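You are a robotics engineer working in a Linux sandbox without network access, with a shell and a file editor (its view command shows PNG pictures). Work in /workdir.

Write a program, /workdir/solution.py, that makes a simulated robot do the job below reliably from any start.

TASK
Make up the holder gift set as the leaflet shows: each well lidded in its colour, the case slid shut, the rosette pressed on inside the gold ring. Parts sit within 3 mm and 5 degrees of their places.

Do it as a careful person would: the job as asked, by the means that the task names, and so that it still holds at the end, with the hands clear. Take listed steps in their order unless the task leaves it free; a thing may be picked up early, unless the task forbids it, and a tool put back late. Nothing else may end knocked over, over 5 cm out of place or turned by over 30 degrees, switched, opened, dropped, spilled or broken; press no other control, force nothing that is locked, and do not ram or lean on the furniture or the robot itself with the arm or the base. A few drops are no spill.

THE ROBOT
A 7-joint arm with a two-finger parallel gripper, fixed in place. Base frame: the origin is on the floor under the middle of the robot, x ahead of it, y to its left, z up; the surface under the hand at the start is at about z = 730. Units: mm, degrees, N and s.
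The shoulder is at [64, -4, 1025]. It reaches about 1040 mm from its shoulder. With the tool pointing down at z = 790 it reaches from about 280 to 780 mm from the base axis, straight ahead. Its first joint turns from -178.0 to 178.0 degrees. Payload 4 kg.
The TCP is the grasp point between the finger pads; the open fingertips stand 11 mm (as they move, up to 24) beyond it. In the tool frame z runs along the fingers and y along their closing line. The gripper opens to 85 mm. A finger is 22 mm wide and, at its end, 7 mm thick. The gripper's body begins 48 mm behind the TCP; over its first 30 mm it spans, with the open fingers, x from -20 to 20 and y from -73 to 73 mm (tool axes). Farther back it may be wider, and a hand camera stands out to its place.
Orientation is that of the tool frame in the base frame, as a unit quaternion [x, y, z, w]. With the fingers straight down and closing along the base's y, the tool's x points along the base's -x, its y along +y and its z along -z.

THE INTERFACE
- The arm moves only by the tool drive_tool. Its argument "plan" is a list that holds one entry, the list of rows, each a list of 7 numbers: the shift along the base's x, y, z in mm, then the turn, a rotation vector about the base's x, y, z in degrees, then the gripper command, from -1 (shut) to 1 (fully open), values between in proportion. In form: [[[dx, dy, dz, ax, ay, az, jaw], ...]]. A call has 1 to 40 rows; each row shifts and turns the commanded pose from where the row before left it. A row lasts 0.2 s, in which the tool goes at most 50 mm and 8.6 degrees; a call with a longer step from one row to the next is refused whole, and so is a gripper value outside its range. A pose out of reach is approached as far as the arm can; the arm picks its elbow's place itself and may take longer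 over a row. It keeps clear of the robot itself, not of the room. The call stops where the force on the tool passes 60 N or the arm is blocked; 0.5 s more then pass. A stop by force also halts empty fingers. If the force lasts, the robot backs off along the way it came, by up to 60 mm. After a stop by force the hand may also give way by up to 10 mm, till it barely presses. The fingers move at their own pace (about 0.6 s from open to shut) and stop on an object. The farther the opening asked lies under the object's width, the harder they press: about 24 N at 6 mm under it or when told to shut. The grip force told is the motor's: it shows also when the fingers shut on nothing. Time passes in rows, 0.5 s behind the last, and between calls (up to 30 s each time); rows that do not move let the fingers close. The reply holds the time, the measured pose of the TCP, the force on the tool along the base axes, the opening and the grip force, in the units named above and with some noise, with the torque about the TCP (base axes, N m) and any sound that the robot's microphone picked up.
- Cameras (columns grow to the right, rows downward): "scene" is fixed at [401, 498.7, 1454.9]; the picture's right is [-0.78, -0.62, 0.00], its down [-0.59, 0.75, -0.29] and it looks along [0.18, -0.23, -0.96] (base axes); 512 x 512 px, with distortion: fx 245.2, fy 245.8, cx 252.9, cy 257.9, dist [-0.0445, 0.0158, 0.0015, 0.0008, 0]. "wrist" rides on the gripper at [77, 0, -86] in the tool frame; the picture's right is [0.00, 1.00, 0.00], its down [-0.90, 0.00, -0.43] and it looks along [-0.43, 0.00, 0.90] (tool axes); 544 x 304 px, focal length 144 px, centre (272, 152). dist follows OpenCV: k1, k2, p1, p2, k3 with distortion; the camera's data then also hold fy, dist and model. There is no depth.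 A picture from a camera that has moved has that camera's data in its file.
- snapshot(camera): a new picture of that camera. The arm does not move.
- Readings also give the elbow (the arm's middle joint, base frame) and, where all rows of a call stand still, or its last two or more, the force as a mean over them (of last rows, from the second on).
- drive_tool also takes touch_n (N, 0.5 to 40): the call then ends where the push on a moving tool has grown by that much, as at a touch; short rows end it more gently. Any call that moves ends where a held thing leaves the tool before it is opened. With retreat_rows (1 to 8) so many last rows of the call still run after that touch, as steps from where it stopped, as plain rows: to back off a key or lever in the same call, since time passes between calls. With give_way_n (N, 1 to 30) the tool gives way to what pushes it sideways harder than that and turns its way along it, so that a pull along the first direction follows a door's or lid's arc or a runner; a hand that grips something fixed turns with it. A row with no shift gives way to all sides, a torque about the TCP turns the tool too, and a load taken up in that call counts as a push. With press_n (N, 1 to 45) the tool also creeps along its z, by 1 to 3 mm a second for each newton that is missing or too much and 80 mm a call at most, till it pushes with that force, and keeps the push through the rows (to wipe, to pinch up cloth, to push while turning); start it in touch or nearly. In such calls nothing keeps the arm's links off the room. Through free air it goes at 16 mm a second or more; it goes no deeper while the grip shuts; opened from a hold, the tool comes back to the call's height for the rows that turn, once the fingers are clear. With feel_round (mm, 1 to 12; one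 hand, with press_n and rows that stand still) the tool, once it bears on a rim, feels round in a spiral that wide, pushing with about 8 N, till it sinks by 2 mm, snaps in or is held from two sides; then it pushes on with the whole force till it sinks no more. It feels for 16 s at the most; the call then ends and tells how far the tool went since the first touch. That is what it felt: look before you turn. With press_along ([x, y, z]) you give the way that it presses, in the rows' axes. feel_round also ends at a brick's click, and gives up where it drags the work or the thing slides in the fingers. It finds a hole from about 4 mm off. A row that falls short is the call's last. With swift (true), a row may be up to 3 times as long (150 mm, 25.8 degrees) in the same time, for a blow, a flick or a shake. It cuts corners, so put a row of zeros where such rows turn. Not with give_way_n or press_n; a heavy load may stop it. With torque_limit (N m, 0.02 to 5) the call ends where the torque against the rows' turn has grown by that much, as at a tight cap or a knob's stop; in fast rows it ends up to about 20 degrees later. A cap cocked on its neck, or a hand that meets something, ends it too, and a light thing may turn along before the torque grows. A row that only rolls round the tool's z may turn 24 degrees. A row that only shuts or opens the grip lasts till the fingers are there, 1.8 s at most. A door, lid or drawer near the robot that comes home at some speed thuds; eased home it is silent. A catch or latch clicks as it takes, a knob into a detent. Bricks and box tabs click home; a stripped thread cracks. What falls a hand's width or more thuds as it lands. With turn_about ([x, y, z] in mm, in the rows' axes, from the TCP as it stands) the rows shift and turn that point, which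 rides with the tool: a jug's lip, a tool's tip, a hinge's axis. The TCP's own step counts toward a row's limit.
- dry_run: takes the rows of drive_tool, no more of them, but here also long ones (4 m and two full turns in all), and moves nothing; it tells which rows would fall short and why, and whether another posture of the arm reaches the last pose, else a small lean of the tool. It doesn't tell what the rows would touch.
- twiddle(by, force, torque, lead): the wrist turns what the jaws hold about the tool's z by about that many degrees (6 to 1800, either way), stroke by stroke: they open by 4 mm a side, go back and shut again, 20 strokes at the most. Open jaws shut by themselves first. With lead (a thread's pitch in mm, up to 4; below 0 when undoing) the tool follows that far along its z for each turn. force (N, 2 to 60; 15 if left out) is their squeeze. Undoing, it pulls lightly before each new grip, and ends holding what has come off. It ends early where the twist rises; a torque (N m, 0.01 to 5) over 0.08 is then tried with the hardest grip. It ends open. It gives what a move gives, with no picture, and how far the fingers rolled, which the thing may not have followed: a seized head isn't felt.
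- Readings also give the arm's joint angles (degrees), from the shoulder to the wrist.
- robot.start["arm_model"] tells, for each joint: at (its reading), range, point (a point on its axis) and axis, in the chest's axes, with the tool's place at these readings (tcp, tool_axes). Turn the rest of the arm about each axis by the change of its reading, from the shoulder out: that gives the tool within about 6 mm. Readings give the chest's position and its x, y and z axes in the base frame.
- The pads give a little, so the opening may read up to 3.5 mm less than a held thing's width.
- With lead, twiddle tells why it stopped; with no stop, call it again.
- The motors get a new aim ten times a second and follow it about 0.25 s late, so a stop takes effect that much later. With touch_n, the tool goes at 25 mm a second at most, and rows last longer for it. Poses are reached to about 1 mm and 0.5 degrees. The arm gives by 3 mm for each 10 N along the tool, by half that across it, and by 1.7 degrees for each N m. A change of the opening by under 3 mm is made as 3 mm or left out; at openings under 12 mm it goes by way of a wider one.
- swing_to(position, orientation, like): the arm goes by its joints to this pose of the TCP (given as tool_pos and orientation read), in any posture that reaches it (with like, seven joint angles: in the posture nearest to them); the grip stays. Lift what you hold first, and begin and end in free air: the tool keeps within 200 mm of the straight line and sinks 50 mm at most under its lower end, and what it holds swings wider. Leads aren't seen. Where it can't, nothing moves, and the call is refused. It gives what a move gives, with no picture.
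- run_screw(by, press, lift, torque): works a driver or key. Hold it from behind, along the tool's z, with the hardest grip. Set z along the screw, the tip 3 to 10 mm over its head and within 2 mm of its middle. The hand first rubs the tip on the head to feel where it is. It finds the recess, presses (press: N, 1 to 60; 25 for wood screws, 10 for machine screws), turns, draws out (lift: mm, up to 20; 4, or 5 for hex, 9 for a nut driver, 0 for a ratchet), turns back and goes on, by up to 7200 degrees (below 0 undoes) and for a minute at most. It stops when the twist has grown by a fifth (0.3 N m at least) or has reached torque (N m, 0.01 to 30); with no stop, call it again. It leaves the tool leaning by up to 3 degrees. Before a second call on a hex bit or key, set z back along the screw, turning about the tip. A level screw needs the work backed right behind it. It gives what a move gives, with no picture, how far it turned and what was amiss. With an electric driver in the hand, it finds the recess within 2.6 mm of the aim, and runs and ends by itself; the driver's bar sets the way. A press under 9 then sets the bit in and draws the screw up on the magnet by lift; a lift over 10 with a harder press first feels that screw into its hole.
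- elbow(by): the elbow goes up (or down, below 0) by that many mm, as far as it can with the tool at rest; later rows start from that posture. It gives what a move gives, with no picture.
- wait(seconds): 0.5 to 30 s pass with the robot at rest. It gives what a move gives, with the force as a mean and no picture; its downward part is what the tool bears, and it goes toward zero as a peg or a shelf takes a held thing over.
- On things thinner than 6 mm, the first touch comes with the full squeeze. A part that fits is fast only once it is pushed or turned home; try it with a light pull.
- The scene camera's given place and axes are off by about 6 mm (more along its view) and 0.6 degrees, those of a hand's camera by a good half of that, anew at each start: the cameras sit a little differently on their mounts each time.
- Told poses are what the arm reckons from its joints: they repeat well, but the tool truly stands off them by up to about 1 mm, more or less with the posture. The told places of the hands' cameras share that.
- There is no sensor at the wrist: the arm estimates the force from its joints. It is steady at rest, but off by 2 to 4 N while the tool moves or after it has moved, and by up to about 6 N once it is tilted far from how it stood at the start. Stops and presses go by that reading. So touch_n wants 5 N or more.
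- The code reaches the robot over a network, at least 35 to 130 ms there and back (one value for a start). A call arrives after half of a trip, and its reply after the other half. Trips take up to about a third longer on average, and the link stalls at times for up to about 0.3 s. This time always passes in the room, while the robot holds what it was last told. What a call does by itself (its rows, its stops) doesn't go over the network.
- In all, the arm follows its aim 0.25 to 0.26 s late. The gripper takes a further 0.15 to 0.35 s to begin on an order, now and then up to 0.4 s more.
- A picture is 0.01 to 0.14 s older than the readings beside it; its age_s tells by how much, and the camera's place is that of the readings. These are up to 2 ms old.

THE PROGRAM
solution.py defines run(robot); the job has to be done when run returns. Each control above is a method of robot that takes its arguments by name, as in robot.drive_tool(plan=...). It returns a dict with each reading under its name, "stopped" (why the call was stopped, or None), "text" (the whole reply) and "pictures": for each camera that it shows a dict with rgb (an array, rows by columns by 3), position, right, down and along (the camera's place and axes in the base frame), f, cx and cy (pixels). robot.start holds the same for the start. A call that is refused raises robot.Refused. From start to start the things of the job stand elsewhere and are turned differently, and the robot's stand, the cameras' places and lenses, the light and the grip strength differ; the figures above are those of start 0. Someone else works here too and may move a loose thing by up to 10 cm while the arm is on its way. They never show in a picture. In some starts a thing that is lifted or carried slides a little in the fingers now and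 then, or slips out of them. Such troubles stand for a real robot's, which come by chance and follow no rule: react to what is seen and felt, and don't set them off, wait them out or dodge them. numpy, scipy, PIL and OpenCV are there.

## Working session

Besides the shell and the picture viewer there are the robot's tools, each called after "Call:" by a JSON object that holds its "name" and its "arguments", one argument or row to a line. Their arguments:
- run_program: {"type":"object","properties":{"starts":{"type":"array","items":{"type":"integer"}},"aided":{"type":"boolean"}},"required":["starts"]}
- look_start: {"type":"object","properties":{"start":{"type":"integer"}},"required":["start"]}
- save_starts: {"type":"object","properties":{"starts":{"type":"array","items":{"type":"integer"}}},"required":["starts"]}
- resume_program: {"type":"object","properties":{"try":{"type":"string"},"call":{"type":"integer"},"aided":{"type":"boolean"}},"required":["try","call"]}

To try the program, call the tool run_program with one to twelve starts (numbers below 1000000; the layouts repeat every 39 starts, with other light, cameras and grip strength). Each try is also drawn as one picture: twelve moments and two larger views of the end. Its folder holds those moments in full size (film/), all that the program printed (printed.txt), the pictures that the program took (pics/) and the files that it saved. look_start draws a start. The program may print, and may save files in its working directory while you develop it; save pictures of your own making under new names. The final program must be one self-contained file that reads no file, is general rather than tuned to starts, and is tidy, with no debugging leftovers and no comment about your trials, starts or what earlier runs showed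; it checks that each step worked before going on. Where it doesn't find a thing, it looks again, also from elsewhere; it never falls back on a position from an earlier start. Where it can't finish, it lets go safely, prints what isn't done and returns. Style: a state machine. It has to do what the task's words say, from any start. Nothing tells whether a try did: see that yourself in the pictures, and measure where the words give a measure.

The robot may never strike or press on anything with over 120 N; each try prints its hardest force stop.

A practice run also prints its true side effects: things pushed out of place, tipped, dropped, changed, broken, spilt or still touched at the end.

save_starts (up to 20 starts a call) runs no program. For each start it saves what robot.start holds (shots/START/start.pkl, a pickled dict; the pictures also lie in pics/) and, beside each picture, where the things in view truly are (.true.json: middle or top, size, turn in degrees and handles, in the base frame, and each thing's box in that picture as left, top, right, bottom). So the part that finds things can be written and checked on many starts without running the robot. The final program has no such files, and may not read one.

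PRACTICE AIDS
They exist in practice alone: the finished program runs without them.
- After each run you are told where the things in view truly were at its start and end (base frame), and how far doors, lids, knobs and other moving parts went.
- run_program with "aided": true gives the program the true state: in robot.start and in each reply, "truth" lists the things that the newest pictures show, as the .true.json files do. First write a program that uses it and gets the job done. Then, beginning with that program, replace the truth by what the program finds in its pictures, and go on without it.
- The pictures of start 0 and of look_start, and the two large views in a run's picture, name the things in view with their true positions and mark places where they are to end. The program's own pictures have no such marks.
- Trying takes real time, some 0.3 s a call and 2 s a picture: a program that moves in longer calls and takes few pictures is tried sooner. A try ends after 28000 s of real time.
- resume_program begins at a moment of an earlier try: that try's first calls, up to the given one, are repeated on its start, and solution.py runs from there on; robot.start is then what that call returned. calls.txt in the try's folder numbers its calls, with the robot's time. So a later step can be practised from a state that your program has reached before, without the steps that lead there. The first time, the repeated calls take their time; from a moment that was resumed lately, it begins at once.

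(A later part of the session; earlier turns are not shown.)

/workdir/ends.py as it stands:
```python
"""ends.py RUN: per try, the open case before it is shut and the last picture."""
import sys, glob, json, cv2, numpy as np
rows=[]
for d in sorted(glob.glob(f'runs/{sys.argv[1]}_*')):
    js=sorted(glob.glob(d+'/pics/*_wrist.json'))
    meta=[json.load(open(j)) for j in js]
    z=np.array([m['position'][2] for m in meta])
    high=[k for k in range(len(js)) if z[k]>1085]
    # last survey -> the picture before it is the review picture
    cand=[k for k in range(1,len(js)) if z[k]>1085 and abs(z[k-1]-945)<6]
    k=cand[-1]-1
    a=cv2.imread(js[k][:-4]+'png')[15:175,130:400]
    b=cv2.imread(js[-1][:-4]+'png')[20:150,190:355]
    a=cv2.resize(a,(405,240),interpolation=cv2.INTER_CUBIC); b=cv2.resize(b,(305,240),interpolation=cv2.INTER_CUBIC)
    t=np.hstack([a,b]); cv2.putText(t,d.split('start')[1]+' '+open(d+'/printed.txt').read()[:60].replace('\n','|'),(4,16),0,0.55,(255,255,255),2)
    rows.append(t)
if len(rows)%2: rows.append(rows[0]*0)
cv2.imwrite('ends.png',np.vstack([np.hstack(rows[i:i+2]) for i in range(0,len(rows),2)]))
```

View /workdir/leaf.png

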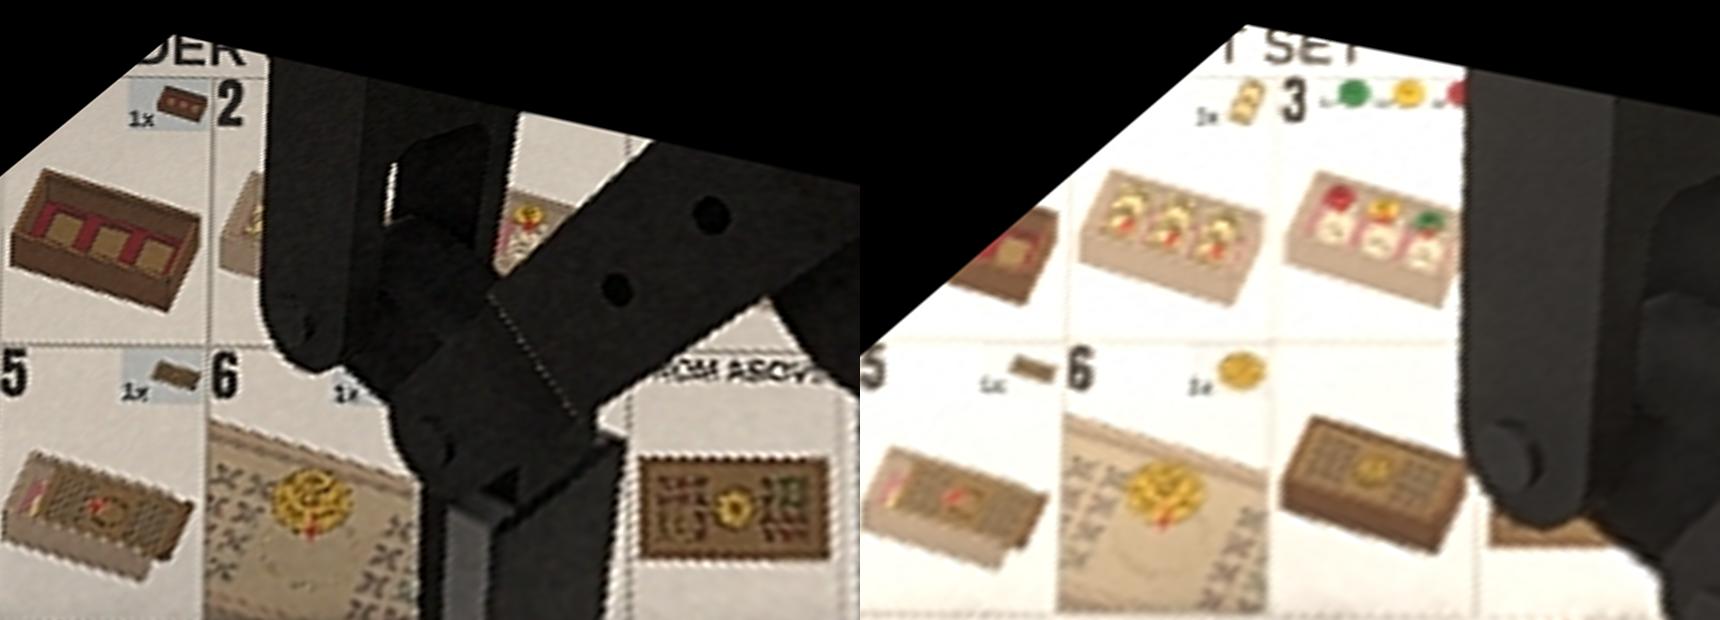

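Call:
{"name": "run_program", "arguments": {
  "starts": [3003,3004,3005,3006,3007,3008,3009,3010,3011,3012,3013,3014]
}}

```text
start 3003: the program ran to its end; ended at 596 s after 342 calls; force stops 0; side effects: none; picture: runs/083_start3003/film.png
truly, at the start (base frame, mm): waxed holder block middle [269.0, 385.0, 746.0], turned 146.0 degrees; waxed holder block middle [337.0, 441.0, 746.0], turned -63.0 degrees; waxed holder block middle [385.0, 333.0, 746.0], turned 45.0 degrees; knobbed lid middle [370.0, 225.0, 743.0], turned -47.0 degrees; knobbed lid middle [425.0, 268.0, 743.0], turned -69.0 degrees; knobbed lid middle [493.0, 178.0, 743.0], turned -51.0 degrees; knobbed lid middle [346.0, 550.0, 743.0], turned 76.0 degrees; knobbed lid middle [490.0, 302.0, 743.0], turned 153.0 degrees; knobbed lid middle [532.0, 249.0, 743.0], turned -58.0 degrees; sliding fretwork lid middle [681.0, 110.0, 747.0], turned -176.0 degrees; stick-on rosette middle [212.0, 541.0, 740.0], turned 119.0 degrees; wooden collar middle [136.0, 590.0, 754.0], turned -49.0 degrees; narrow ribbon reel middle [95.0, 631.0, 763.0], turned 130.0 degrees; narrow ribbon reel middle [54.0, 672.0, 763.0], turned 130.0 degrees
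truly, at the end (base frame, mm): waxed holder block middle [609.0, 342.0, 752.0], turned 45.0 degrees; waxed holder block middle [560.0, 392.0, 752.0], turned -135.0 degrees; waxed holder block middle [512.0, 441.0, 752.0], turned 45.0 degrees; knobbed lid middle [594.0, 327.0, 775.0], turned -48.0 degrees; knobbed lid middle [497.0, 426.0, 775.0], turned -54.0 degrees; knobbed lid middle [625.0, 357.0, 775.0], turned 154.0 degrees; knobbed lid middle [527.0, 457.0, 775.0], turned -42.0 degrees; sliding fretwork lid middle [563.0, 389.0, 802.0], turned -45.0 degrees; stick-on rosette middle [560.0, 394.0, 806.0], turned -46.0 degrees; presentation case middle [560.0, 392.0, 766.0], turned -45.0 degrees; leaflet middle [832.0, 474.0, 863.0], turned -30.0 degrees

start 3004: the program ran to its end; ended at 582 s after 336 calls; force stops 0; side effects: none; picture: runs/083_start3004/film.png
truly, at the start (base frame, mm): waxed holder block middle [335.0, 411.0, 746.0], turned 48.0 degrees; waxed holder block middle [423.0, 553.0, 746.0], turned -149.0 degrees; waxed holder block middle [365.0, 302.0, 746.0], turned -152.0 degrees; knobbed lid middle [404.0, 210.0, 743.0], turned -68.0 degrees; knobbed lid middle [642.0, 130.0, 743.0], turned -174.0 degrees; knobbed lid middle [528.0, 185.0, 743.0], turned -56.0 degrees; knobbed lid middle [433.0, 450.0, 743.0], turned 154.0 degrees; knobbed lid middle [705.0, 194.0, 743.0], turned 51.0 degrees; knobbed lid middle [520.0, 49.0, 743.0], turned 55.0 degrees; sliding fretwork lid middle [713.0, 10.0, 748.0], turned -136.0 degrees; stick-on rosette middle [164.0, 426.0, 740.0], turned -107.0 degrees; wooden collar middle [136.0, 519.0, 754.0], turned -49.0 degrees; narrow ribbon reel middle [95.0, 560.0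, 763.0], turned 130.0 degrees; presentation case middle [561.0, 320.0, 766.0], turned -45.0 degrees; narrow ribbon reel middle [54.0, 601.0, 763.0], turned 130.0 degrees; narrow ribbon reel middle [13.0, 642.0, 763.0], turned 130.0 degrees
truly, at the end (base frame, mm): waxed holder block middle [510.0, 369.0, 752.0], turned 45.0 degrees; waxed holder block middle [610.0, 271.0, 752.0], turned -135.0 degrees; knobbed lid middle [526.0, 384.0, 775.0], turned -54.0 degrees; knobbed lid middle [495.0, 353.0, 775.0], turned 154.0 degrees; knobbed lid middle [626.0, 285.0, 775.0], turned 66.0 degrees; knobbed lid middle [594.0, 256.0, 775.0], turned 85.0 degrees; sliding fretwork lid middle [562.0, 317.0, 802.0], turned -45.0 degrees; stick-on rosette middle [561.0, 317.0, 806.0], turned 87.0 degrees; presentation case middle [559.0, 320.0, 766.0], turned -45.0 degrees; leaflet middle [803.0, 411.0, 863.0], turned -49.0 degrees
Stopped: the rosette is off the ring's middle
Not done: rosette pressed on

start 3005: the program ran to its end; ended at 526 s after 280 calls; force stops 0; side effects: none; picture: runs/083_start3005/film.png
truly, at the start (base frame, mm): waxed holder block middle [265.0, 394.0, 746.0], turned -45.0 degrees; waxed holder block middle [180.0, 595.0, 746.0], turned -6.0 degrees; waxed holder block middle [271.0, 222.0, 746.0], turned -126.0 degrees; knobbed lid middle [348.0, 170.0, 743.0], turned 3.0 degrees; knobbed lid middle [366.0, 442.0, 743.0], turned -146.0 degrees; knobbed lid middle [438.0, 75.0, 743.0], turned 38.0 degrees; knobbed lid middle [426.0, 232.0, 743.0], turned -122.0 degrees; knobbed lid middle [480.0, 135.0, 743.0], turned 103.0 degrees; knobbed lid middle [583.0, 159.0, 743.0], turned 14.0 degrees; sliding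 fretwork lid middle [685.0, -18.0, 748.0], turned 93.0 degrees; stick-on rosette middle [324.0, 579.0, 740.0], turned 131.0 degrees; presentation case middle [490.0, 320.0, 766.0], turned -45.0 degrees; leaflet middle [724.0, 398.0, 863.0], turned -41.0 degrees
truly, at the end (base frame, mm): waxed holder block middle [540.0, 271.0, 752.0], turned 45.0 degrees; waxed holder block middle [440.0, 370.0, 752.0], turned -135.0 degrees; knobbed lid middle [456.0, 384.0, 775.0], turned 18.0 degrees; knobbed lid middle [425.0, 354.0, 775.0], turned 153.0 degrees; knobbed lid middle [555.0, 286.0, 775.0], turned 119.0 degrees; knobbed lid middle [525.0, 256.0, 775.0], turned 31.0 degrees; sliding fretwork lid middle [492.0, 317.0, 802.0], turned -45.0 degrees; stick-on rosette middle [489.0, 322.0, 806.0], turned -45.0 degrees; presentation case middle [489.0, 321.0, 766.0], turned -45.0 degrees; leaflet middle [724.0, 398.0, 863.0], turned -41.0 degrees

start 3006: the program ran to its end; ended at 572 s after 302 calls; force stops 0; side effects: none; picture: runs/083_start3006/film.png
truly, at the start (base frame, mm): waxed holder block middle [228.0, 536.0, 746.0], turned -173.0 degrees; waxed holder block middle [399.0, 515.0, 746.0], turned 164.0 degrees; waxed holder block middle [352.0, 394.0, 746.0], turned 103.0 degrees; knobbed lid middle [707.0, 263.0, 743.0], turned 78.0 degrees; knobbed lid middle [513.0, 204.0, 743.0], turned -136.0 degrees; knobbed lid middle [552.0, 143.0, 743.0], turned 123.0 degrees; knobbed lid middle [572.0, 657.0, 743.0], turned -143.0 degrees; knobbed lid middle [515.0, 317.0, 743.0], turned -71.0 degrees; knobbed lid middle [442.0, 286.0, 743.0], turned -61.0 degrees; sliding fretwork lid middle [783.0, 109.0, 749.0], turned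 82.0 degrees; stick-on rosette middle [380.0, 652.0, 740.0], turned -43.0 degrees; presentation case middle [596.0, 426.0, 766.0], turned -45.0 degrees
truly, at the end (base frame, mm): waxed holder block middle [546.0, 476.0, 752.0], turned -135.0 degrees; waxed holder block middle [645.0, 377.0, 752.0], turned 45.0 degrees; knobbed lid middle [630.0, 361.0, 775.0], turned 93.0 degrees; knobbed lid middle [660.0, 392.0, 775.0], turned 137.0 degrees; knobbed lid middle [532.0, 462.0, 775.0], turned -143.0 degrees; knobbed lid middle [562.0, 491.0, 775.0], turned -47.0 degrees; sliding fretwork lid middle [598.0, 424.0, 802.0], turned -45.0 degrees; stick-on rosette middle [594.0, 427.0, 806.0], turned -44.0 degrees; presentation case middle [595.0, 427.0, 766.0], turned -45.0 degrees; leaflet middle [859.0, 506.0, 863.0], turned -40.0 degrees

start 3007: the program ran to its end; ended at 538 s after 295 calls; force stops 0; side effects: none; picture: runs/083_start3007/film.png
truly, at the start (base frame, mm): waxed holder block middle [181.0, 561.0, 746.0], turned 13.0 degrees; waxed holder block middle [200.0, 300.0, 746.0], turned 72.0 degrees; waxed holder block middle [274.0, 250.0, 746.0], turned 37.0 degrees; knobbed lid middle [595.0, 152.0, 743.0], turned 99.0 degrees; knobbed lid middle [448.0, 13.0, 743.0], turned 126.0 degrees; knobbed lid middle [393.0, 146.0, 743.0], turned -32.0 degrees; knobbed lid middle [377.0, 243.0, 743.0], turned -17.0 degrees; knobbed lid middle [272.0, 414.0, 743.0], turned -55.0 degrees; knobbed lid middle [484.0, 124.0, 743.0], turned -56.0 degrees; sliding fretwork lid middle [626.0, -68.0, 753.0], turned 137.0 degrees; stick-on rosette middle [361.0, 513.0, 740.0], turned 78.0 degrees; presentation case middle [490.0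, 320.0, 766.0], turned -45.0 degrees
truly, at the end (base frame, mm): waxed holder block middle [540.0, 272.0, 752.0], turned 45.0 degrees; waxed holder block middle [440.0, 370.0, 752.0], turned 45.0 degrees; knobbed lid middle [456.0, 384.0, 775.0], turned 128.0 degrees; knobbed lid middle [425.0, 354.0, 775.0], turned -1.0 degrees; knobbed lid middle [556.0, 287.0, 775.0], turned -85.0 degrees; knobbed lid middle [525.0, 256.0, 775.0], turned -41.0 degrees; sliding fretwork lid middle [492.0, 318.0, 802.0], turned -45.0 degrees; stick-on rosette middle [490.0, 322.0, 806.0], turned -88.0 degrees; presentation case middle [489.0, 321.0, 766.0], turned -45.0 degrees; leaflet middle [723.0, 492.0, 863.0], turned -48.0 degrees

start 3008: the program ran to its end; ended at 561 s after 304 calls; force stops 0; side effects: none; picture: runs/083_start3008/film.png
truly, at the start (base frame, mm): waxed holder block middle [308.0, 493.0, 746.0], turned 106.0 degrees; waxed holder block middle [270.0, 355.0, 746.0], turned 15.0 degrees; waxed holder block middle [404.0, 417.0, 746.0], turned 19.0 degrees; knobbed lid middle [142.0, 349.0, 743.0], turned 27.0 degrees; knobbed lid middle [488.0, 171.0, 743.0], turned -126.0 degrees; knobbed lid middle [475.0, 47.0, 743.0], turned -69.0 degrees; knobbed lid middle [410.0, 115.0, 743.0], turned 153.0 degrees; knobbed lid middle [612.0, 107.0, 743.0], turned -153.0 degrees; knobbed lid middle [532.0, 92.0, 743.0], turned -61.0 degrees; sliding fretwork lid middle [721.0, -60.0, 750.0], turned -159.0 degrees; stick-on rosette middle [320.0, 280.0, 740.0], turned -68.0 degrees
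truly, at the end (base frame, mm): waxed holder block middle [475.0, 335.0, 752.0], turned 45.0 degrees; waxed holder block middle [524.0, 285.0, 752.0], turned 45.0 degrees; waxed holder block middle [573.0, 236.0, 752.0], turned 45.0 degrees; knobbed lid middle [491.0, 350.0, 775.0], turned -3.0 degrees; knobbed lid middle [460.0, 319.0, 775.0], turned -111.0 degrees; knobbed lid middle [589.0, 252.0, 775.0], turned -138.0 degrees; knobbed lid middle [558.0, 221.0, 775.0], turned -47.0 degrees; sliding fretwork lid middle [528.0, 282.0, 802.0], turned -45.0 degrees; stick-on rosette middle [525.0, 287.0, 806.0], turned 99.0 degrees; presentation case middle [525.0, 286.0, 766.0], turned -45.0 degrees; leaflet middle [749.0, 458.0, 863.0], turned -53.0 degrees

start 3009: the program ran to its end; ended at 531 s after 303 calls; force stops 0; side effects: none; picture: runs/083_start3009/film.png
truly, at the start (base frame, mm): waxed holder block middle [438.0, 533.0, 746.0], turned -131.0 degrees; waxed holder block middle [362.0, 454.0, 746.0], turned 135.0 degrees; waxed holder block middle [421.0, 388.0, 746.0], turned 46.0 degrees; knobbed lid middle [384.0, 305.0, 743.0], turned -138.0 degrees; knobbed lid middle [444.0, 279.0, 743.0], turned -43.0 degrees; knobbed lid middle [488.0, 229.0, 743.0], turned -49.0 degrees; knobbed lid middle [498.0, 355.0, 743.0], turned -54.0 degrees; knobbed lid middle [563.0, 304.0, 743.0], turned -51.0 degrees; knobbed lid middle [589.0, 232.0, 743.0], turned -40.0 degrees; sliding fretwork lid middle [730.0, 108.0, 752.0], turned -13.0 degrees; stick-on rosette middle [296.0, 374.0, 740.0], turned -124.0 degrees
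truly, at the end (base frame, mm): waxed holder block middle [644.0, 376.0, 752.0], turned -135.0 degrees; waxed holder block middle [546.0, 475.0, 752.0], turned 45.0 degrees; knobbed lid middle [561.0, 491.0, 775.0], turned -138.0 degrees; knobbed lid middle [531.0, 461.0, 775.0], turned -54.0 degrees; knobbed lid middle [659.0, 391.0, 775.0], turned -50.0 degrees; knobbed lid middle [629.0, 361.0, 775.0], turned -40.0 degrees; sliding fretwork lid middle [598.0, 424.0, 802.0], turned -45.0 degrees; stick-on rosette middle [594.0, 426.0, 806.0], turned -129.0 degrees; presentation case middle [595.0, 427.0, 766.0], turned -45.0 degrees; leaflet middle [705.0, 609.0, 863.0], turned -44.0 degrees

start 3010: the program ran to its end; ended at 511 s after 286 calls; force stops 0; side effects: none; picture: runs/083_start3010/film.png
truly, at the start (base frame, mm): waxed holder block middle [277.0, 317.0, 746.0], turned -106.0 degrees; waxed holder block middle [430.0, 147.0, 746.0], turned -137.0 degrees; waxed holder block middle [411.0, 253.0, 746.0], turned 45.0 degrees; knobbed lid middle [347.0, 527.0, 743.0], turned -18.0 degrees; knobbed lid middle [589.0, 93.0, 743.0], turned 70.0 degrees; knobbed lid middle [528.0, 195.0, 743.0], turned 7.0 degrees; knobbed lid middle [757.0, 110.0, 743.0], turned -71.0 degrees; knobbed lid middle [388.0, 407.0, 743.0], turned 131.0 degrees; knobbed lid middle [482.0, 82.0, 743.0], turned -114.0 degrees; sliding fretwork lid middle [744.0, -60.0, 752.0], turned -51.0 degrees; stick-on rosette middle [538.0, 561.0, 740.0], turned 142.0 degrees; presentation case middle [596.0, 285.0, 766.0], turned -45.0 degrees; wooden collar middle [171.0, 484.0, 754.0], turned -49.0 degrees; narrow ribbon reel middle [130.0, 525.0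, 763.0], turned 130.0 degrees; leaflet middle [790.0, 414.0, 863.0], turned -59.0 degrees; narrow ribbon reel middle [89.0, 566.0, 763.0], turned 130.0 degrees
truly, at the end (base frame, mm): sliding fretwork lid middle [599.0, 283.0, 802.0], turned -45.0 degrees; stick-on rosette middle [185.0, 398.0, 740.0], turned 175.0 degrees; wooden collar middle [171.0, 484.0, 754.0], turned -49.0 degrees; narrow ribbon reel middle [130.0, 525.0, 763.0], turned 130.0 degrees; narrow ribbon reel middle [89.0, 566.0, 763.0], turned 130.0 degrees; narrow ribbon reel middle [48.0, 607.0, 763.0], turned 130.0 degrees; presentation case middle [595.0, 286.0, 766.0], turned -45.0 degrees; narrow ribbon reel middle [-86.0, 741.0, 763.0], turned 130.0 degrees
Stopped: the arm is blocked
Stopped: the arm is blocked
Not done: rosette pressed on

start 3011: the program ran to its end; ended at 662 s after 366 calls; force stops 0; side effects: none; picture: runs/083_start3011/film.png
truly, at the start (base frame, mm): waxed holder block middle [282.0, 416.0, 746.0], turned 167.0 degrees; waxed holder block middle [354.0, 358.0, 746.0], turned 45.0 degrees; waxed holder block middle [456.0, 556.0, 746.0], turned 54.0 degrees; knobbed lid middle [459.0, 221.0, 743.0], turned -15.0 degrees; knobbed lid middle [421.0, 318.0, 743.0], turned 80.0 degrees; knobbed lid middle [367.0, 267.0, 743.0], turned 150.0 degrees; knobbed lid middle [533.0, 272.0, 743.0], turned -129.0 degrees; knobbed lid middle [538.0, 112.0, 743.0], turned 42.0 degrees; knobbed lid middle [585.0, 157.0, 743.0], turned 71.0 degrees; sliding fretwork lid middle [705.0, 64.0, 743.0], turned 38.0 degrees; stick-on rosette middle [393.0, 484.0, 740.0], turned 42.0 degrees; narrow ribbon reel middle [130.0, 595.0, 763.0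], turned 130.0 degrees; wooden collar middle [171.0, 554.0, 754.0], turned -49.0 degrees; narrow ribbon reel middle [89.0, 636.0, 763.0], turned 130.0 degrees; narrow ribbon reel middle [48.0, 677.0, 763.0], turned 130.0 degrees; stop peg middle [-21.0, 711.0, 758.0], turned -45.0 degrees
truly, at the end (base frame, mm): waxed holder block middle [596.0, 356.0, 752.0], turned -135.0 degrees; waxed holder block middle [646.0, 306.0, 752.0], turned 45.0 degrees; waxed holder block middle [547.0, 405.0, 752.0], turned 45.0 degrees; knobbed lid middle [562.0, 420.0, 775.0], turned 0.0 degrees; knobbed lid middle [531.0, 389.0, 775.0], turned 79.0 degrees; knobbed lid middle [662.0, 321.0, 775.0], turned 58.0 degrees; knobbed lid middle [630.0, 292.0, 775.0], turned 85.0 degrees; sliding fretwork lid middle [598.0, 352.0, 802.0], turned -45.0 degrees; stick-on rosette middle [597.0, 352.0, 806.0], turned -136.0 degrees; presentation case middle [595.0, 356.0, 766.0], turned -45.0 degrees; leaflet middle [780.0, 486.0, 863.0], turned -46.0 degrees
Stopped: the rosette is off the ring's middle
Not done: rosette pressed on

start 3012: the program ran to its end; ended at 499 s after 288 calls; force stops 0; side effects: none; picture: runs/083_start3012/film.png
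truly, at the start (base frame, mm): waxed holder block middle [305.0, 423.0, 746.0], turned -146.0 degrees; waxed holder block middle [454.0, 553.0, 746.0], turned -135.0 degrees; waxed holder block middle [331.0, 341.0, 746.0], turned 50.0 degrees; knobbed lid middle [429.0, 295.0, 743.0], turned 180.0 degrees; knobbed lid middle [474.0, 166.0, 743.0], turned 9.0 degrees; knobbed lid middle [589.0, 189.0, 743.0], turned 62.0 degrees; knobbed lid middle [189.0, 489.0, 743.0], turned -98.0 degrees; knobbed lid middle [514.0, 245.0, 743.0], turned 140.0 degrees; knobbed lid middle [745.0, 264.0, 743.0], turned -69.0 degrees; sliding fretwork lid middle [775.0, 66.0, 748.0], turned -153.0 degrees; stick-on rosette middle [335.0, 577.0, 740.0], turned 135.0 degrees; wooden collar middle [136.0, 590.0, 754.0], turned -49.0 degrees; narrow ribbon reel middle [95.0, 631.0, 763.0], turned 130.0 degrees; narrow ribbon reel middle [54.0, 672.0, 763.0], turned 130.0 degrees; narrow ribbon reel middle [13.0, 713.0, 763.0], turned 130.0 degrees; stop peg middle [-57.0, 747.0, 758.0], turned -45.0 degrees
truly, at the end (base frame, mm): waxed holder block middle [610.0, 342.0, 752.0], turned -135.0 degrees; waxed holder block middle [511.0, 440.0, 752.0], turned 45.0 degrees; knobbed lid middle [526.0, 454.0, 775.0], turned -180.0 degrees; knobbed lid middle [495.0, 424.0, 775.0], turned 38.0 degrees; knobbed lid middle [626.0, 357.0, 775.0], turned 140.0 degrees; knobbed lid middle [595.0, 327.0, 775.0], turned -54.0 degrees; sliding fretwork lid middle [563.0, 389.0, 802.0], turned -45.0 degrees; stick-on rosette middle [562.0, 391.0, 806.0], turned -45.0 degrees; presentation case middle [560.0, 392.0, 766.0], turned -45.0 degrees; leaflet middle [802.0, 520.0, 863.0], turned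 -55.0 degrees

start 3013: the program ran to its end; ended at 667 s after 373 calls; force stops 0; side effects: none; picture: runs/083_start3013/film.png
truly, at the start (base frame, mm): waxed holder block middle [189.0, 427.0, 746.0], turned -16.0 degrees; waxed holder block middle [337.0, 531.0, 746.0], turned -118.0 degrees; waxed holder block middle [443.0, 260.0, 746.0], turned 122.0 degrees; knobbed lid middle [325.0, 274.0, 743.0], turned 149.0 degrees; knobbed lid middle [820.0, 153.0, 743.0], turned 64.0 degrees; knobbed lid middle [697.0, 145.0, 743.0], turned -131.0 degrees; knobbed lid middle [463.0, 525.0, 743.0], turned -172.0 degrees; knobbed lid middle [489.0, 149.0, 743.0], turned -46.0 degrees; knobbed lid middle [576.0, 133.0, 743.0], turned -165.0 degrees; sliding fretwork lid middle [645.0, -42.0, 752.0], turned 129.0 degrees; stick-on rosette middle [348.0, 368.0, 740.0], turned -146.0 degrees
truly, at the end (base frame, mm): waxed holder block middle [510.0, 369.0, 752.0], turned -135.0 degrees; waxed holder block middle [609.0, 270.0, 752.0], turned 45.0 degrees; knobbed lid middle [593.0, 254.0, 775.0], turned 132.0 degrees; knobbed lid middle [496.0, 353.0, 775.0], turned 94.0 degrees; knobbed lid middle [625.0, 286.0, 775.0], turned -116.0 degrees; knobbed lid middle [525.0, 384.0, 775.0], turned -135.0 degrees; sliding fretwork lid middle [563.0, 317.0, 802.0], turned -45.0 degrees; stick-on rosette middle [561.0, 318.0, 806.0], turned 46.0 degrees; presentation case middle [560.0, 320.0, 766.0], turned -45.0 degrees; leaflet middle [713.0, 479.0, 863.0], turned -46.0 degrees

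start 3014: the program ran to its end; ended at 1062 s after 468 calls; force stops 0; side effects: none; picture: runs/083_start3014/film.png
truly, at the start (base frame, mm): waxed holder block middle [287.0, 379.0, 746.0], turned 173.0 degrees; waxed holder block middle [482.0, 472.0, 746.0], turned 141.0 degrees; waxed holder block middle [426.0, 184.0, 746.0], turned 48.0 degrees; knobbed lid middle [354.0, 288.0, 743.0], turned 61.0 degrees; knobbed lid middle [615.0, 55.0, 743.0], turned -82.0 degrees; knobbed lid middle [568.0, 0.0, 743.0], turned -146.0 degrees; knobbed lid middle [546.0, 186.0, 743.0], turned -43.0 degrees; knobbed lid middle [511.0, 105.0, 743.0], turned -30.0 degrees; knobbed lid middle [479.0, 369.0, 743.0], turned 69.0 degrees; sliding fretwork lid middle [807.0, -57.0, 747.0], turned -12.0 degrees; stick-on rosette middle [418.0, 429.0, 740.0], turned 100.0 degrees; presentation case middle [631.0, 250.0, 766.0], turned -45.0 degrees; wooden collar middle [206.0, 448.0, 754.0], turned -49.0 degrees
truly, at the end (base frame, mm): waxed holder block middle [630.0, 250.0, 752.0], turned -135.0 degrees; waxed holder block middle [681.0, 201.0, 752.0], turned -135.0 degrees; waxed holder block middle [582.0, 299.0, 752.0], turned 45.0 degrees; knobbed lid middle [598.0, 314.0, 775.0], turned 46.0 degrees; knobbed lid middle [697.0, 216.0, 775.0], turned -131.0 degrees; knobbed lid middle [568.0, 284.0, 775.0], turned -42.0 degrees; knobbed lid middle [666.0, 186.0, 775.0], turned 40.0 degrees; sliding fretwork lid middle [634.0, 247.0, 802.0], turned -45.0 degrees; stick-on rosette middle [631.0, 251.0, 806.0], turned 92.0 degrees; presentation case middle [631.0, 250.0, 766.0], turned -45.0 degrees; leaflet middle [797.0, 432.0, 863.0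], turned -39.0 degrees
```

```bash
cd /workdir
tail -22 runs/083_start3010/calls.txt | cut -c1-200; ls runs/083_start3010/pics | tail -8; cat dev.py | head -80
```

```text
265 482.9 s wait
266 484.3 s drive_tool
267 485.6 s drive_tool
268 486.7 s wait
269 487.8 s wait
270 488.9 s wait
271 490.3 s drive_tool
272 491.6 s drive_tool
273 492.7 s wait
274 493.8 s wait
275 494.9 s wait
276 495.9 s drive_tool
277 497.6 s drive_tool
278 500.4 s drive_tool
279 501.1 s drive_tool
280 501.9 s drive_tool
281 505.0 s drive_tool
282 506.8 s drive_tool
283 508.5 s drive_tool
284 509.5 s drive_tool
285 510.3 s drive_tool
286 511.1 s drive_tool
265_wrist.json
265_wrist.png
273_wrist.json
273_wrist.png
280_wrist.json
280_wrist.png
288_wrist.json
288_wrist.png

# ---- dev wrapper
import pickle as _pk
np.set_printoptions(suppress=True,precision=1,linewidth=200)
class _Rec:
    def __init__(s, r): s.r=r; s.start=r.start; s.Refused=r.Refused; s.log=[('start',{},r.start)]
    def __getattr__(s, n):
        def f(**kw):
            out=getattr(s.r,n)(**kw); s.log.append((n,kw,out))
            if out.get('stopped') and 'changed by as much' not in out['stopped']: note('   STOP',out['stopped'][:110])
            for l in out['text'].split('\n'):
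                if l.startswith('sound') or 'heard' in l: note('   SOUND',l[:100])
            return out
        return f
_notes=[]
def note(*a):
    _notes.append(f"[{len(REC.log)-1+_OFFSET}] "+' '.join(f'{x:.2f}' if isinstance(x,float) else str(x) for x in a))
def describe(pivot, old, new):
    rel = pivot.inverse() @ new @ old.inverse() @ pivot
    return rel.p, turn_of(rel.R)
def truth(thing):
    key={'block':'block','cover':'sliding','rosette':'rosette','case':'case'}.get(thing.kind.name,'knobbed')
    mid={'block':(0,0,16.3),'cover':(4.6,0,5.5),'rosette':(0,0,10.5),'case':(0,0,36.5)}.get(thing.kind.name,(0,0,12.8))
    c=thing.pose(mid); ts=[t for t in (REC.log[-1][2].get('truth') or []) if key in t['name']]
    if not ts: return ()
    t=min(ts,key=lambda t:np.linalg.norm(c-t['centre']))
    return 'ERR',turn(Z*45)@(c-t['centre']),'yaw %.1f'%wrap(thing.pose.yaw-t['yaw'],thing.kind.period or 1e-9),'tilt',t['tilt']
import io,base64,zlib,traceback
_G=globals(); _states={}; _OFFSET=0
_KINDS={k.name:k for k in [CASE,BLOCK,COVER,ROSETTE,LEAFLET,EDGE,*LIDS.values()]}
class _P(_pk.Pickler):
    def persistent_id(s,o):
        if isinstance(o,Kind): return 'K'+o.name
        if o is REC: return 'R'
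        if isinstance(o,type) and _G.get(o.__name__) is o: return 'C'+o.__name__
class _U(_pk.Unpickler):
    def persistent_load(s,i): return _KINDS[i[1:]] if i[0]=='K' else REC if i=='R' else _G[i[1:]]
def checkpoint(job,state):
    note('==',state.__name__)
    f=io.BytesIO(); _P(f).dump({k:v for k,v in job.__dict__.items() if isinstance(v,Pose) or not callable(v)}); _states.setdefault(len(REC.log)-1+_OFFSET,[]).append((state.__name__,zlib.compress(f.getvalue())))
RESUME=None
def restore():
    job=Job(REC); job.__dict__.update(_U(io.BytesIO(zlib.decompress(base64.b64decode(RESUME[1])))).load()); return job
def main(robot):
    job=Job(robot)
    if RESUME:
        job=restore(); job.find_case=getattr(job,RESUME[0])
    job.run()
def run(robot):
    global REC,_OFFSET
    REC=_Rec(robot)
    if RESUME: _OFFSET=RESUME[2]
    try: main(REC)
    finally:
        _pk.dump(REC.log,open('log.pkl','wb')); _pk.dump(_states,open('states.pkl','wb')); open('notes.txt','w').write('\n'.join(_notes)+'\n')
def ring_truth():
    t={x['name']:np.array(x['centre']) for x in REC.log[-1][2].get('truth') or []}
    if 'stick-on rosette' not in t or 'sliding fretwork lid' not in t: return ()
    return 'TRUE',(turn(Z*45)@(t['stick-on rosette']-t['sliding fretwork lid']))[:2]+(4.6,0)
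```

View /workdir/runs/083_start3010/film.png

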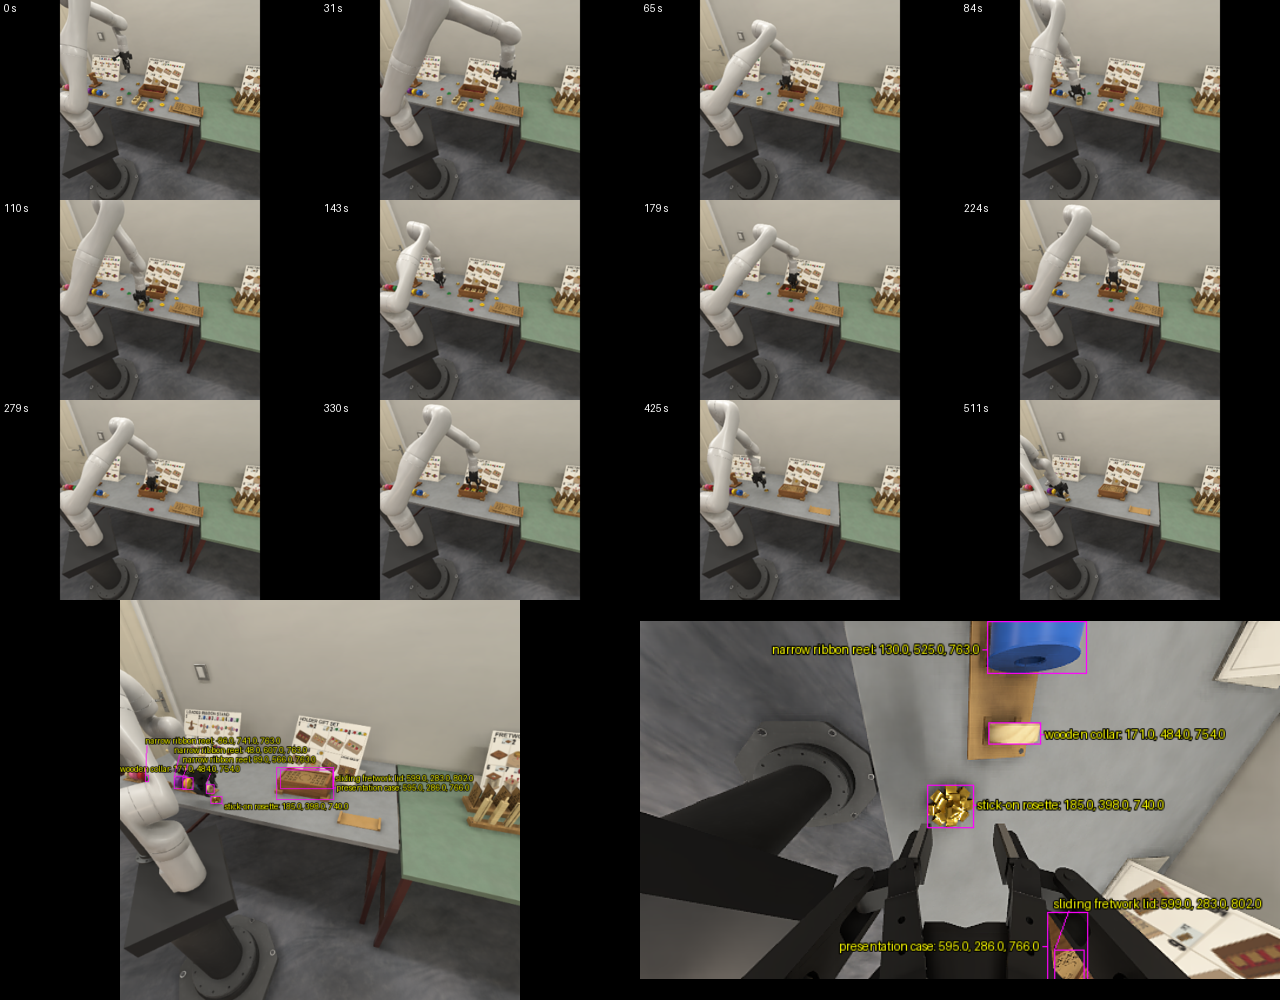

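```bash
cd /workdir; cat > solution.py <<'EOF'
import numpy as np
def run(robot):
    print(robot.start["text"][:900])
    print([ (j['at'],j['range']) for j in robot.start.get("arm_model",{}).get('joints',[])] if isinstance(robot.start.get("arm_model"),dict) else '')
    r=robot.dry_run(plan=[[[0,0,20,0,0,0,0.4]]*5]); print(r["text"][:700])
    r=robot.drive_tool(plan=[[[0,0,20,0,0,0,0.4]]*5]); print(r["text"][:900])
EOF
for k in 250 258 265 273 280 288; do cat runs/083_start3010/pics/${k}_wrist.json 2>/dev/null; echo; done; sed -n 225,265p runs/083_start3010/calls.txt | tr '\n' ';'; ls runs/083_start3010/pics/*.png | tail -14 | xargs -n1 basename | tr '\n' ' '
```

```text
{"position": [538.9, 563.0, 919.6], "right": [0.708, -0.7062, -0.001], "down": [-0.6367, -0.6389, 0.4317], "along": [-0.3054, -0.305, -0.902], "f": 143.6, "cx": 272.0, "cy": 152.0, "age_s": 0.037}
{"position": [381.7, 482.5, 919.9], "right": [0.7075, -0.7067, 0.0021], "down": [-0.6385, -0.6379, 0.4307], "along": [-0.3031, -0.3061, -0.9025], "f": 143.6, "cx": 272.0, "cy": 152.0, "age_s": 0.046}
{"position": [213.5, 427.1, 920.3], "right": [0.7073, -0.7069, 0.0002], "down": [-0.6381, -0.6384, 0.4304], "along": [-0.3041, -0.3046, -0.9027], "f": 143.6, "cx": 272.0, "cy": 152.0, "age_s": 0.035}
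{"position": [214.6, 426.0, 919.7], "right": [0.7058, -0.7084, 0.0004], "down": [-0.6395, -0.637, 0.4306], "along": [-0.3048, -0.3041, -0.9025], "f": 143.6, "cx": 272.0, "cy": 152.0, "age_s": 0.02}
225 401.6 s drive_tool;226 401.6 s snapshot;227 404.9 s drive_tool;228 404.9 s snapshot;229 409.2 s drive_tool;230 411.6 s drive_tool;231 419.9 s drive_tool;232 420.7 s drive_tool;233 422.5 s drive_tool;234 424.9 s drive_tool;235 425.0 s snapshot;236 427.6 s drive_tool;237 430.0 s drive_tool;238 440.2 s drive_tool;239 440.9 s drive_tool;240 442.7 s drive_tool;241 444.9 s drive_tool;242 445.0 s snapshot;243 447.2 s drive_tool;244 449.5 s drive_tool;245 452.8 s drive_tool;246 453.5 s drive_tool;247 455.3 s drive_tool;248 456.7 s drive_tool;249 456.8 s snapshot;250 461.8 s drive_tool;251 462.8 s drive_tool;252 465.4 s drive_tool;253 467.1 s drive_tool;254 468.5 s drive_tool;255 469.9 s drive_tool;256 471.3 s drive_tool;257 472.7 s drive_tool;258 474.1 s drive_tool;259 475.5 s drive_tool;260 476.9 s drive_tool;261 478.2 s drive_tool;262 479.6 s drive_tool;263 480.7 s wait;264 481.8 s wait;265 482.9 s wait;231_wrist.png 233_wrist.png 235_wrist.png 237_wrist.png 240_wrist.png 245_wrist.png 247_wrist.png 249_wrist.png 251_wrist.png 263_wrist.png 265_wrist.png 273_wrist.png 280_wrist.png 288_wrist.png 
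```

Call:
{"name": "resume_program", "arguments": {
  "try": "083_start3010",
  "call": 283
}}

```text
start 3010: the program ran to its end; ended at 511 s after 2 calls; force stops 0; side effects: none; picture: runs/084_start3010/film.png
truly, at the start (base frame, mm): waxed holder block middle [277.0, 317.0, 746.0], turned -106.0 degrees; waxed holder block middle [430.0, 147.0, 746.0], turned -137.0 degrees; waxed holder block middle [411.0, 253.0, 746.0], turned 45.0 degrees; knobbed lid middle [347.0, 527.0, 743.0], turned -18.0 degrees; knobbed lid middle [589.0, 93.0, 743.0], turned 70.0 degrees; knobbed lid middle [528.0, 195.0, 743.0], turned 7.0 degrees; knobbed lid middle [757.0, 110.0, 743.0], turned -71.0 degrees; knobbed lid middle [388.0, 407.0, 743.0], turned 131.0 degrees; knobbed lid middle [482.0, 82.0, 743.0], turned -114.0 degrees; sliding fretwork lid middle [744.0, -60.0, 752.0], turned -51.0 degrees; stick-on rosette middle [538.0, 561.0, 740.0], turned 142.0 degrees; presentation case middle [596.0, 285.0, 766.0], turned -45.0 degrees; wooden collar middle [171.0, 484.0, 754.0], turned -49.0 degrees; narrow ribbon reel middle [130.0, 525.0, 763.0], turned 130.0 degrees; leaflet middle [790.0, 414.0, 863.0], turned -59.0 degrees; narrow ribbon reel middle [89.0, 566.0, 763.0], turned 130.0 degrees
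truly, at the end (base frame, mm): sliding fretwork lid middle [599.0, 283.0, 802.0], turned -45.0 degrees; stick-on rosette middle [185.0, 398.0, 740.0], turned 175.0 degrees; wooden collar middle [171.0, 484.0, 754.0], turned -49.0 degrees; narrow ribbon reel middle [130.0, 525.0, 763.0], turned 130.0 degrees; narrow ribbon reel middle [89.0, 566.0, 763.0], turned 130.0 degrees; narrow ribbon reel middle [48.0, 607.0, 763.0], turned 130.0 degrees; presentation case middle [595.0, 286.0, 766.0], turned -45.0 degrees; narrow ribbon reel middle [-86.0, 741.0, 763.0], turned 130.0 degrees
t: 508.5
tool_pos: [178.1, 390.7, 786.4]
orientation: [0.375, 0.914, 0.144, 0.059]
wrist_force: [2.2, -0.1, 0.5]
moment: [0.09, 0.39, 0.02]
gripper_width: 47.9
grasp_force: 0.1
joint angles: [97.0, 33.7, 21.8, 129.4, 155.1, -4.3, -100.2]
elbow: [37.0, 234.1, 1374.1]
joints allow a turn about the tool's z of: [120.0, -290.0]
chest position: [-0.1, 0.0, 1024.8]
chest axes: [[1.0, 0.0, 0.0], [0.0, 1.0, 0.0], [0.0, 0.0, 1.0]]
[]
would fall short: row 2, 3, 4, 5 (row 2: the arm would meet the robot's body; short by 10.0 mm and 0.0 degrees; another posture of the arm reaches the last pose)
t: 510.6
tool_pos: [178.6, 390.7, 817.5]
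orientation: [0.375, 0.914, 0.144, 0.059]
wrist_force: [0.9, 0.6, -0.4]
moment: [0.05, 0.22, -0.12]
gripper_width: 60.1
grasp_force: 0.0
joint angles: [98.0, 28.6, 22.9, 128.2, 174.7, -10.0, -118.7]
elbow: [37.1, 203.0, 1393.0]
out of reach, approached as far as the arm can: row 2 (row 2: the arm would meet the robot's body; short by 10.0 mm and 0.0 degrees)
joints allow a turn about the tool's z of: [0.0, -290.0]
chest position: [-0.1, 0.0, 1024.8]
chest axes: [[1.0, 0.0, 0.0], [0.0, 1.0, 0.0], [0.0, 0.0, 1.0]]
```

```bash
cd /workdir; python3 build.py dev.py; cat sm.py | head -40; cat build.py
```

```text
import sys,glob,re,pickle,numpy as np
def vecs(l): return [np.array(v.split(),float) for v in re.findall(r'\[\s*(-?[\d.]+(?:\s+-?[\d.]+){2})\s*\]',l)]
for d in sorted(glob.glob(f'runs/{sys.argv[1]}*'),key=lambda d:int(d.split('start')[1])):
    lines=open(d+'/notes.txt').read().split('\n')
    states=[l.split()[-1] for l in lines if '== ' in l]
    print('#',d[5:],{s:states.count(s) for s in dict.fromkeys(states) if s in('hunt','recover','rest','mend','herd','nudge','right') or (s,states.count(s)) not in [('find_case',1),('calibrate',1),('survey',2),('grasp',10),('carry',10),('seat',9),('inspect',9),('insert',1),('slide',1),('shut',1),('pinch',1),('stick',1),('press',1),('check_top',3),('finish',1)] and s not in('choose','approach')}, open(d+'/printed.txt').read().replace('\n','; '))
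    for l in lines:
        v=vecs(l); show=False
        if re.search(r'STOP|LOST|lies|FELT|SOUND|entered False|!',l) and 'it sank' not in l: show=True
        elif re.search(r'\]   held ',l):
            sc=float(re.search(r' (\d\.\d\d) ',l)[1]); show=np.abs(v[0]).max()>2.5 or np.abs(v[1]).max()>2.5 or sc<0.35 or (len(v)>2 and np.abs(v[2]).max()>3)
        elif re.search(r'\]   (ring|pushed) ',l): show=' ring ' in l or np.abs(v[0]).max()>2.5
        elif ' result ' in l and len(v)>=2 and 'place' not in l: show=np.abs(v[0]).max()>2.3 or np.abs(v[1]).max()>3 or float(re.search(r' (\d\.\d\d) ',l)[1])<0.7
        elif ' grip ' in l: w=float(l.split()[2]); show=not(abs(w-45)<1 or abs(w-14.2)<1 or abs(w-11.8)<1)
        elif ' seen ' in l and len(v)>1: show=np.abs(v[1]).max()>3
        elif ' down ' in l: show=np.abs(v[0]).max()>2
        elif '] case [' in l: show=len(v)>0 and np.abs(v[-1]).max()>1.7
        if show: print('   ',re.sub(r'\s+',' ',l)[:150].replace('; the commanded pose is now the measured one',''))
    L=pickle.load(open(d+'/log.pkl','rb')); T=np.array([[1,-1],[1,1]])/2**.5
    for n,k,o in L[::-1]:
        t={x['name']:np.array(x['centre']) for x in o.get('truth') or []}
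        if 'stick-on rosette' in t and 'sliding fretwork lid' in t and 'presentation case' in t:
            print('    END rosette-ring',(T@(t['stick-on rosette']-t['sliding fretwork lid'])[:2]+(4.6,0)).round(1),'cover-case',(T@(t['sliding fretwork lid']-t['presentation case'])[:2]-(4.6,0)).round(1)); break
import sys,glob,re,pickle,base64
parts=''.join(open(f).read() for f in sorted(glob.glob('src/*.py')))
extra=[]
for a in sys.argv[1:]:
    if a.endswith('.py'): extra.append(open(a).read())
    else:   # RUN:CALL[:STATE]
        run,call,*name=a.split(':'); st=pickle.load(open(f'runs/{run}/states.pkl','rb'))[int(call)]
        n,b=st[0] if not name else next((s for s in st if s[0]==name[0]),(name[0],st[0][1]))
        extra.append(f'\nRESUME=({n!r},{base64.b64encode(b)!r},{call})\n'); print('resume in',n)
clean=''.join(l for l in parts.splitlines(True) if not l.rstrip().endswith('# DEV'))
open('solution.py','w').write(''.join([parts]+extra) if extra else clean)
open('sol.py','w').write(parts+'\ndef note(*a): pass\ndef describe(*a): return ()\ndef truth(*a): return ()\ndef ring_truth(): return ()\ndef checkpoint(*a): pass\n')
```

Call:
{"name": "run_program", "arguments": {
  "starts": [3010,3004,3011],
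  "aided": true
}}

```text
start 3010: the program ran to its end; ended at 531 s after 299 calls; force stops 0; side effects: none; picture: runs/085_start3010/film.png
truly, at the start (base frame, mm): waxed holder block middle [277.0, 317.0, 746.0], turned -106.0 degrees; waxed holder block middle [430.0, 147.0, 746.0], turned -137.0 degrees; waxed holder block middle [411.0, 253.0, 746.0], turned 45.0 degrees; knobbed lid middle [347.0, 527.0, 743.0], turned -18.0 degrees; knobbed lid middle [589.0, 93.0, 743.0], turned 70.0 degrees; knobbed lid middle [528.0, 195.0, 743.0], turned 7.0 degrees; knobbed lid middle [757.0, 110.0, 743.0], turned -71.0 degrees; knobbed lid middle [388.0, 407.0, 743.0], turned 131.0 degrees; knobbed lid middle [482.0, 82.0, 743.0], turned -114.0 degrees; sliding fretwork lid middle [744.0, -60.0, 752.0], turned -51.0 degrees; stick-on rosette middle [538.0, 561.0, 740.0], turned 142.0 degrees; presentation case middle [596.0, 285.0, 766.0], turned -45.0 degrees; wooden collar middle [171.0, 484.0, 754.0], turned -49.0 degrees; narrow ribbon reel middle [130.0, 525.0, 763.0], turned 130.0 degrees; leaflet middle [790.0, 414.0, 863.0], turned -59.0 degrees; narrow ribbon reel middle [89.0, 566.0, 763.0], turned 130.0 degrees
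truly, at the end (base frame, mm): waxed holder block middle [646.0, 237.0, 752.0], turned -135.0 degrees; waxed holder block middle [547.0, 335.0, 752.0], turned 45.0 degrees; knobbed lid middle [563.0, 351.0, 775.0], turned -48.0 degrees; knobbed lid middle [532.0, 320.0, 775.0], turned -56.0 degrees; knobbed lid middle [661.0, 253.0, 775.0], turned 100.0 degrees; knobbed lid middle [631.0, 222.0, 775.0], turned -98.0 degrees; sliding fretwork lid middle [599.0, 283.0, 802.0], turned -45.0 degrees; stick-on rosette middle [597.0, 286.0, 806.0], turned -10.0 degrees; presentation case middle [595.0, 286.0, 766.0], turned -45.0 degrees; leaflet middle [790.0, 414.0, 863.0], turned -59.0 degrees

start 3004: the program ran to its end; ended at 578 s after 338 calls; force stops 0; side effects: none; picture: runs/085_start3004/film.png
truly, at the start (base frame, mm): waxed holder block middle [335.0, 411.0, 746.0], turned 48.0 degrees; waxed holder block middle [423.0, 553.0, 746.0], turned -149.0 degrees; waxed holder block middle [365.0, 302.0, 746.0], turned -152.0 degrees; knobbed lid middle [404.0, 210.0, 743.0], turned -68.0 degrees; knobbed lid middle [642.0, 130.0, 743.0], turned -174.0 degrees; knobbed lid middle [528.0, 185.0, 743.0], turned -56.0 degrees; knobbed lid middle [433.0, 450.0, 743.0], turned 154.0 degrees; knobbed lid middle [705.0, 194.0, 743.0], turned 51.0 degrees; knobbed lid middle [520.0, 49.0, 743.0], turned 55.0 degrees; sliding fretwork lid middle [713.0, 10.0, 748.0], turned -136.0 degrees; stick-on rosette middle [164.0, 426.0, 740.0], turned -107.0 degrees; wooden collar middle [136.0, 519.0, 754.0], turned -49.0 degrees; narrow ribbon reel middle [95.0, 560.0, 763.0], turned 130.0 degrees; presentation case middle [561.0, 320.0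, 766.0], turned -45.0 degrees; narrow ribbon reel middle [54.0, 601.0, 763.0], turned 130.0 degrees; narrow ribbon reel middle [13.0, 642.0, 763.0], turned 130.0 degrees
truly, at the end (base frame, mm): waxed holder block middle [510.0, 369.0, 752.0], turned 45.0 degrees; waxed holder block middle [609.0, 270.0, 752.0], turned -135.0 degrees; knobbed lid middle [527.0, 384.0, 775.0], turned -54.0 degrees; knobbed lid middle [496.0, 353.0, 775.0], turned 153.0 degrees; knobbed lid middle [625.0, 285.0, 775.0], turned 66.0 degrees; knobbed lid middle [595.0, 254.0, 775.0], turned 85.0 degrees; sliding fretwork lid middle [562.0, 317.0, 802.0], turned -45.0 degrees; stick-on rosette middle [560.0, 315.0, 806.0], turned 90.0 degrees; presentation case middle [559.0, 320.0, 766.0], turned -45.0 degrees; leaflet middle [803.0, 411.0, 863.0], turned -49.0 degrees
Stopped: the rosette is off the ring's middle
Not done: rosette pressed on

start 3011: the program ran to its end; ended at 565 s after 318 calls; force stops 0; side effects: none; picture: runs/085_start3011/film.png
truly, at the start (base frame, mm): waxed holder block middle [282.0, 416.0, 746.0], turned 167.0 degrees; waxed holder block middle [354.0, 358.0, 746.0], turned 45.0 degrees; waxed holder block middle [456.0, 556.0, 746.0], turned 54.0 degrees; knobbed lid middle [459.0, 221.0, 743.0], turned -15.0 degrees; knobbed lid middle [421.0, 318.0, 743.0], turned 80.0 degrees; knobbed lid middle [367.0, 267.0, 743.0], turned 150.0 degrees; knobbed lid middle [533.0, 272.0, 743.0], turned -129.0 degrees; knobbed lid middle [538.0, 112.0, 743.0], turned 42.0 degrees; knobbed lid middle [585.0, 157.0, 743.0], turned 71.0 degrees; sliding fretwork lid middle [705.0, 64.0, 743.0], turned 38.0 degrees; stick-on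 rosette middle [393.0, 484.0, 740.0], turned 42.0 degrees; narrow ribbon reel middle [130.0, 595.0, 763.0], turned 130.0 degrees; wooden collar middle [171.0, 554.0, 754.0], turned -49.0 degrees; narrow ribbon reel middle [89.0, 636.0, 763.0], turned 130.0 degrees; narrow ribbon reel middle [48.0, 677.0, 763.0], turned 130.0 degrees; stop peg middle [-21.0, 711.0, 758.0], turned -45.0 degrees
truly, at the end (base frame, mm): waxed holder block middle [597.0, 357.0, 752.0], turned -135.0 degrees; waxed holder block middle [647.0, 308.0, 752.0], turned 45.0 degrees; waxed holder block middle [548.0, 407.0, 752.0], turned 45.0 degrees; knobbed lid middle [564.0, 422.0, 775.0], turned 0.0 degrees; knobbed lid middle [533.0, 391.0, 775.0], turned -114.0 degrees; knobbed lid middle [663.0, 323.0, 775.0], turned 58.0 degrees; knobbed lid middle [632.0, 292.0, 775.0], turned 86.0 degrees; sliding fretwork lid middle [600.0, 354.0, 802.0], turned -45.0 degrees; stick-on rosette middle [597.0, 356.0, 806.0], turned -135.0 degrees; presentation case middle [596.0, 357.0, 766.0], turned -45.0 degrees; leaflet middle [780.0, 486.0, 863.0], turned -46.0 degrees
```

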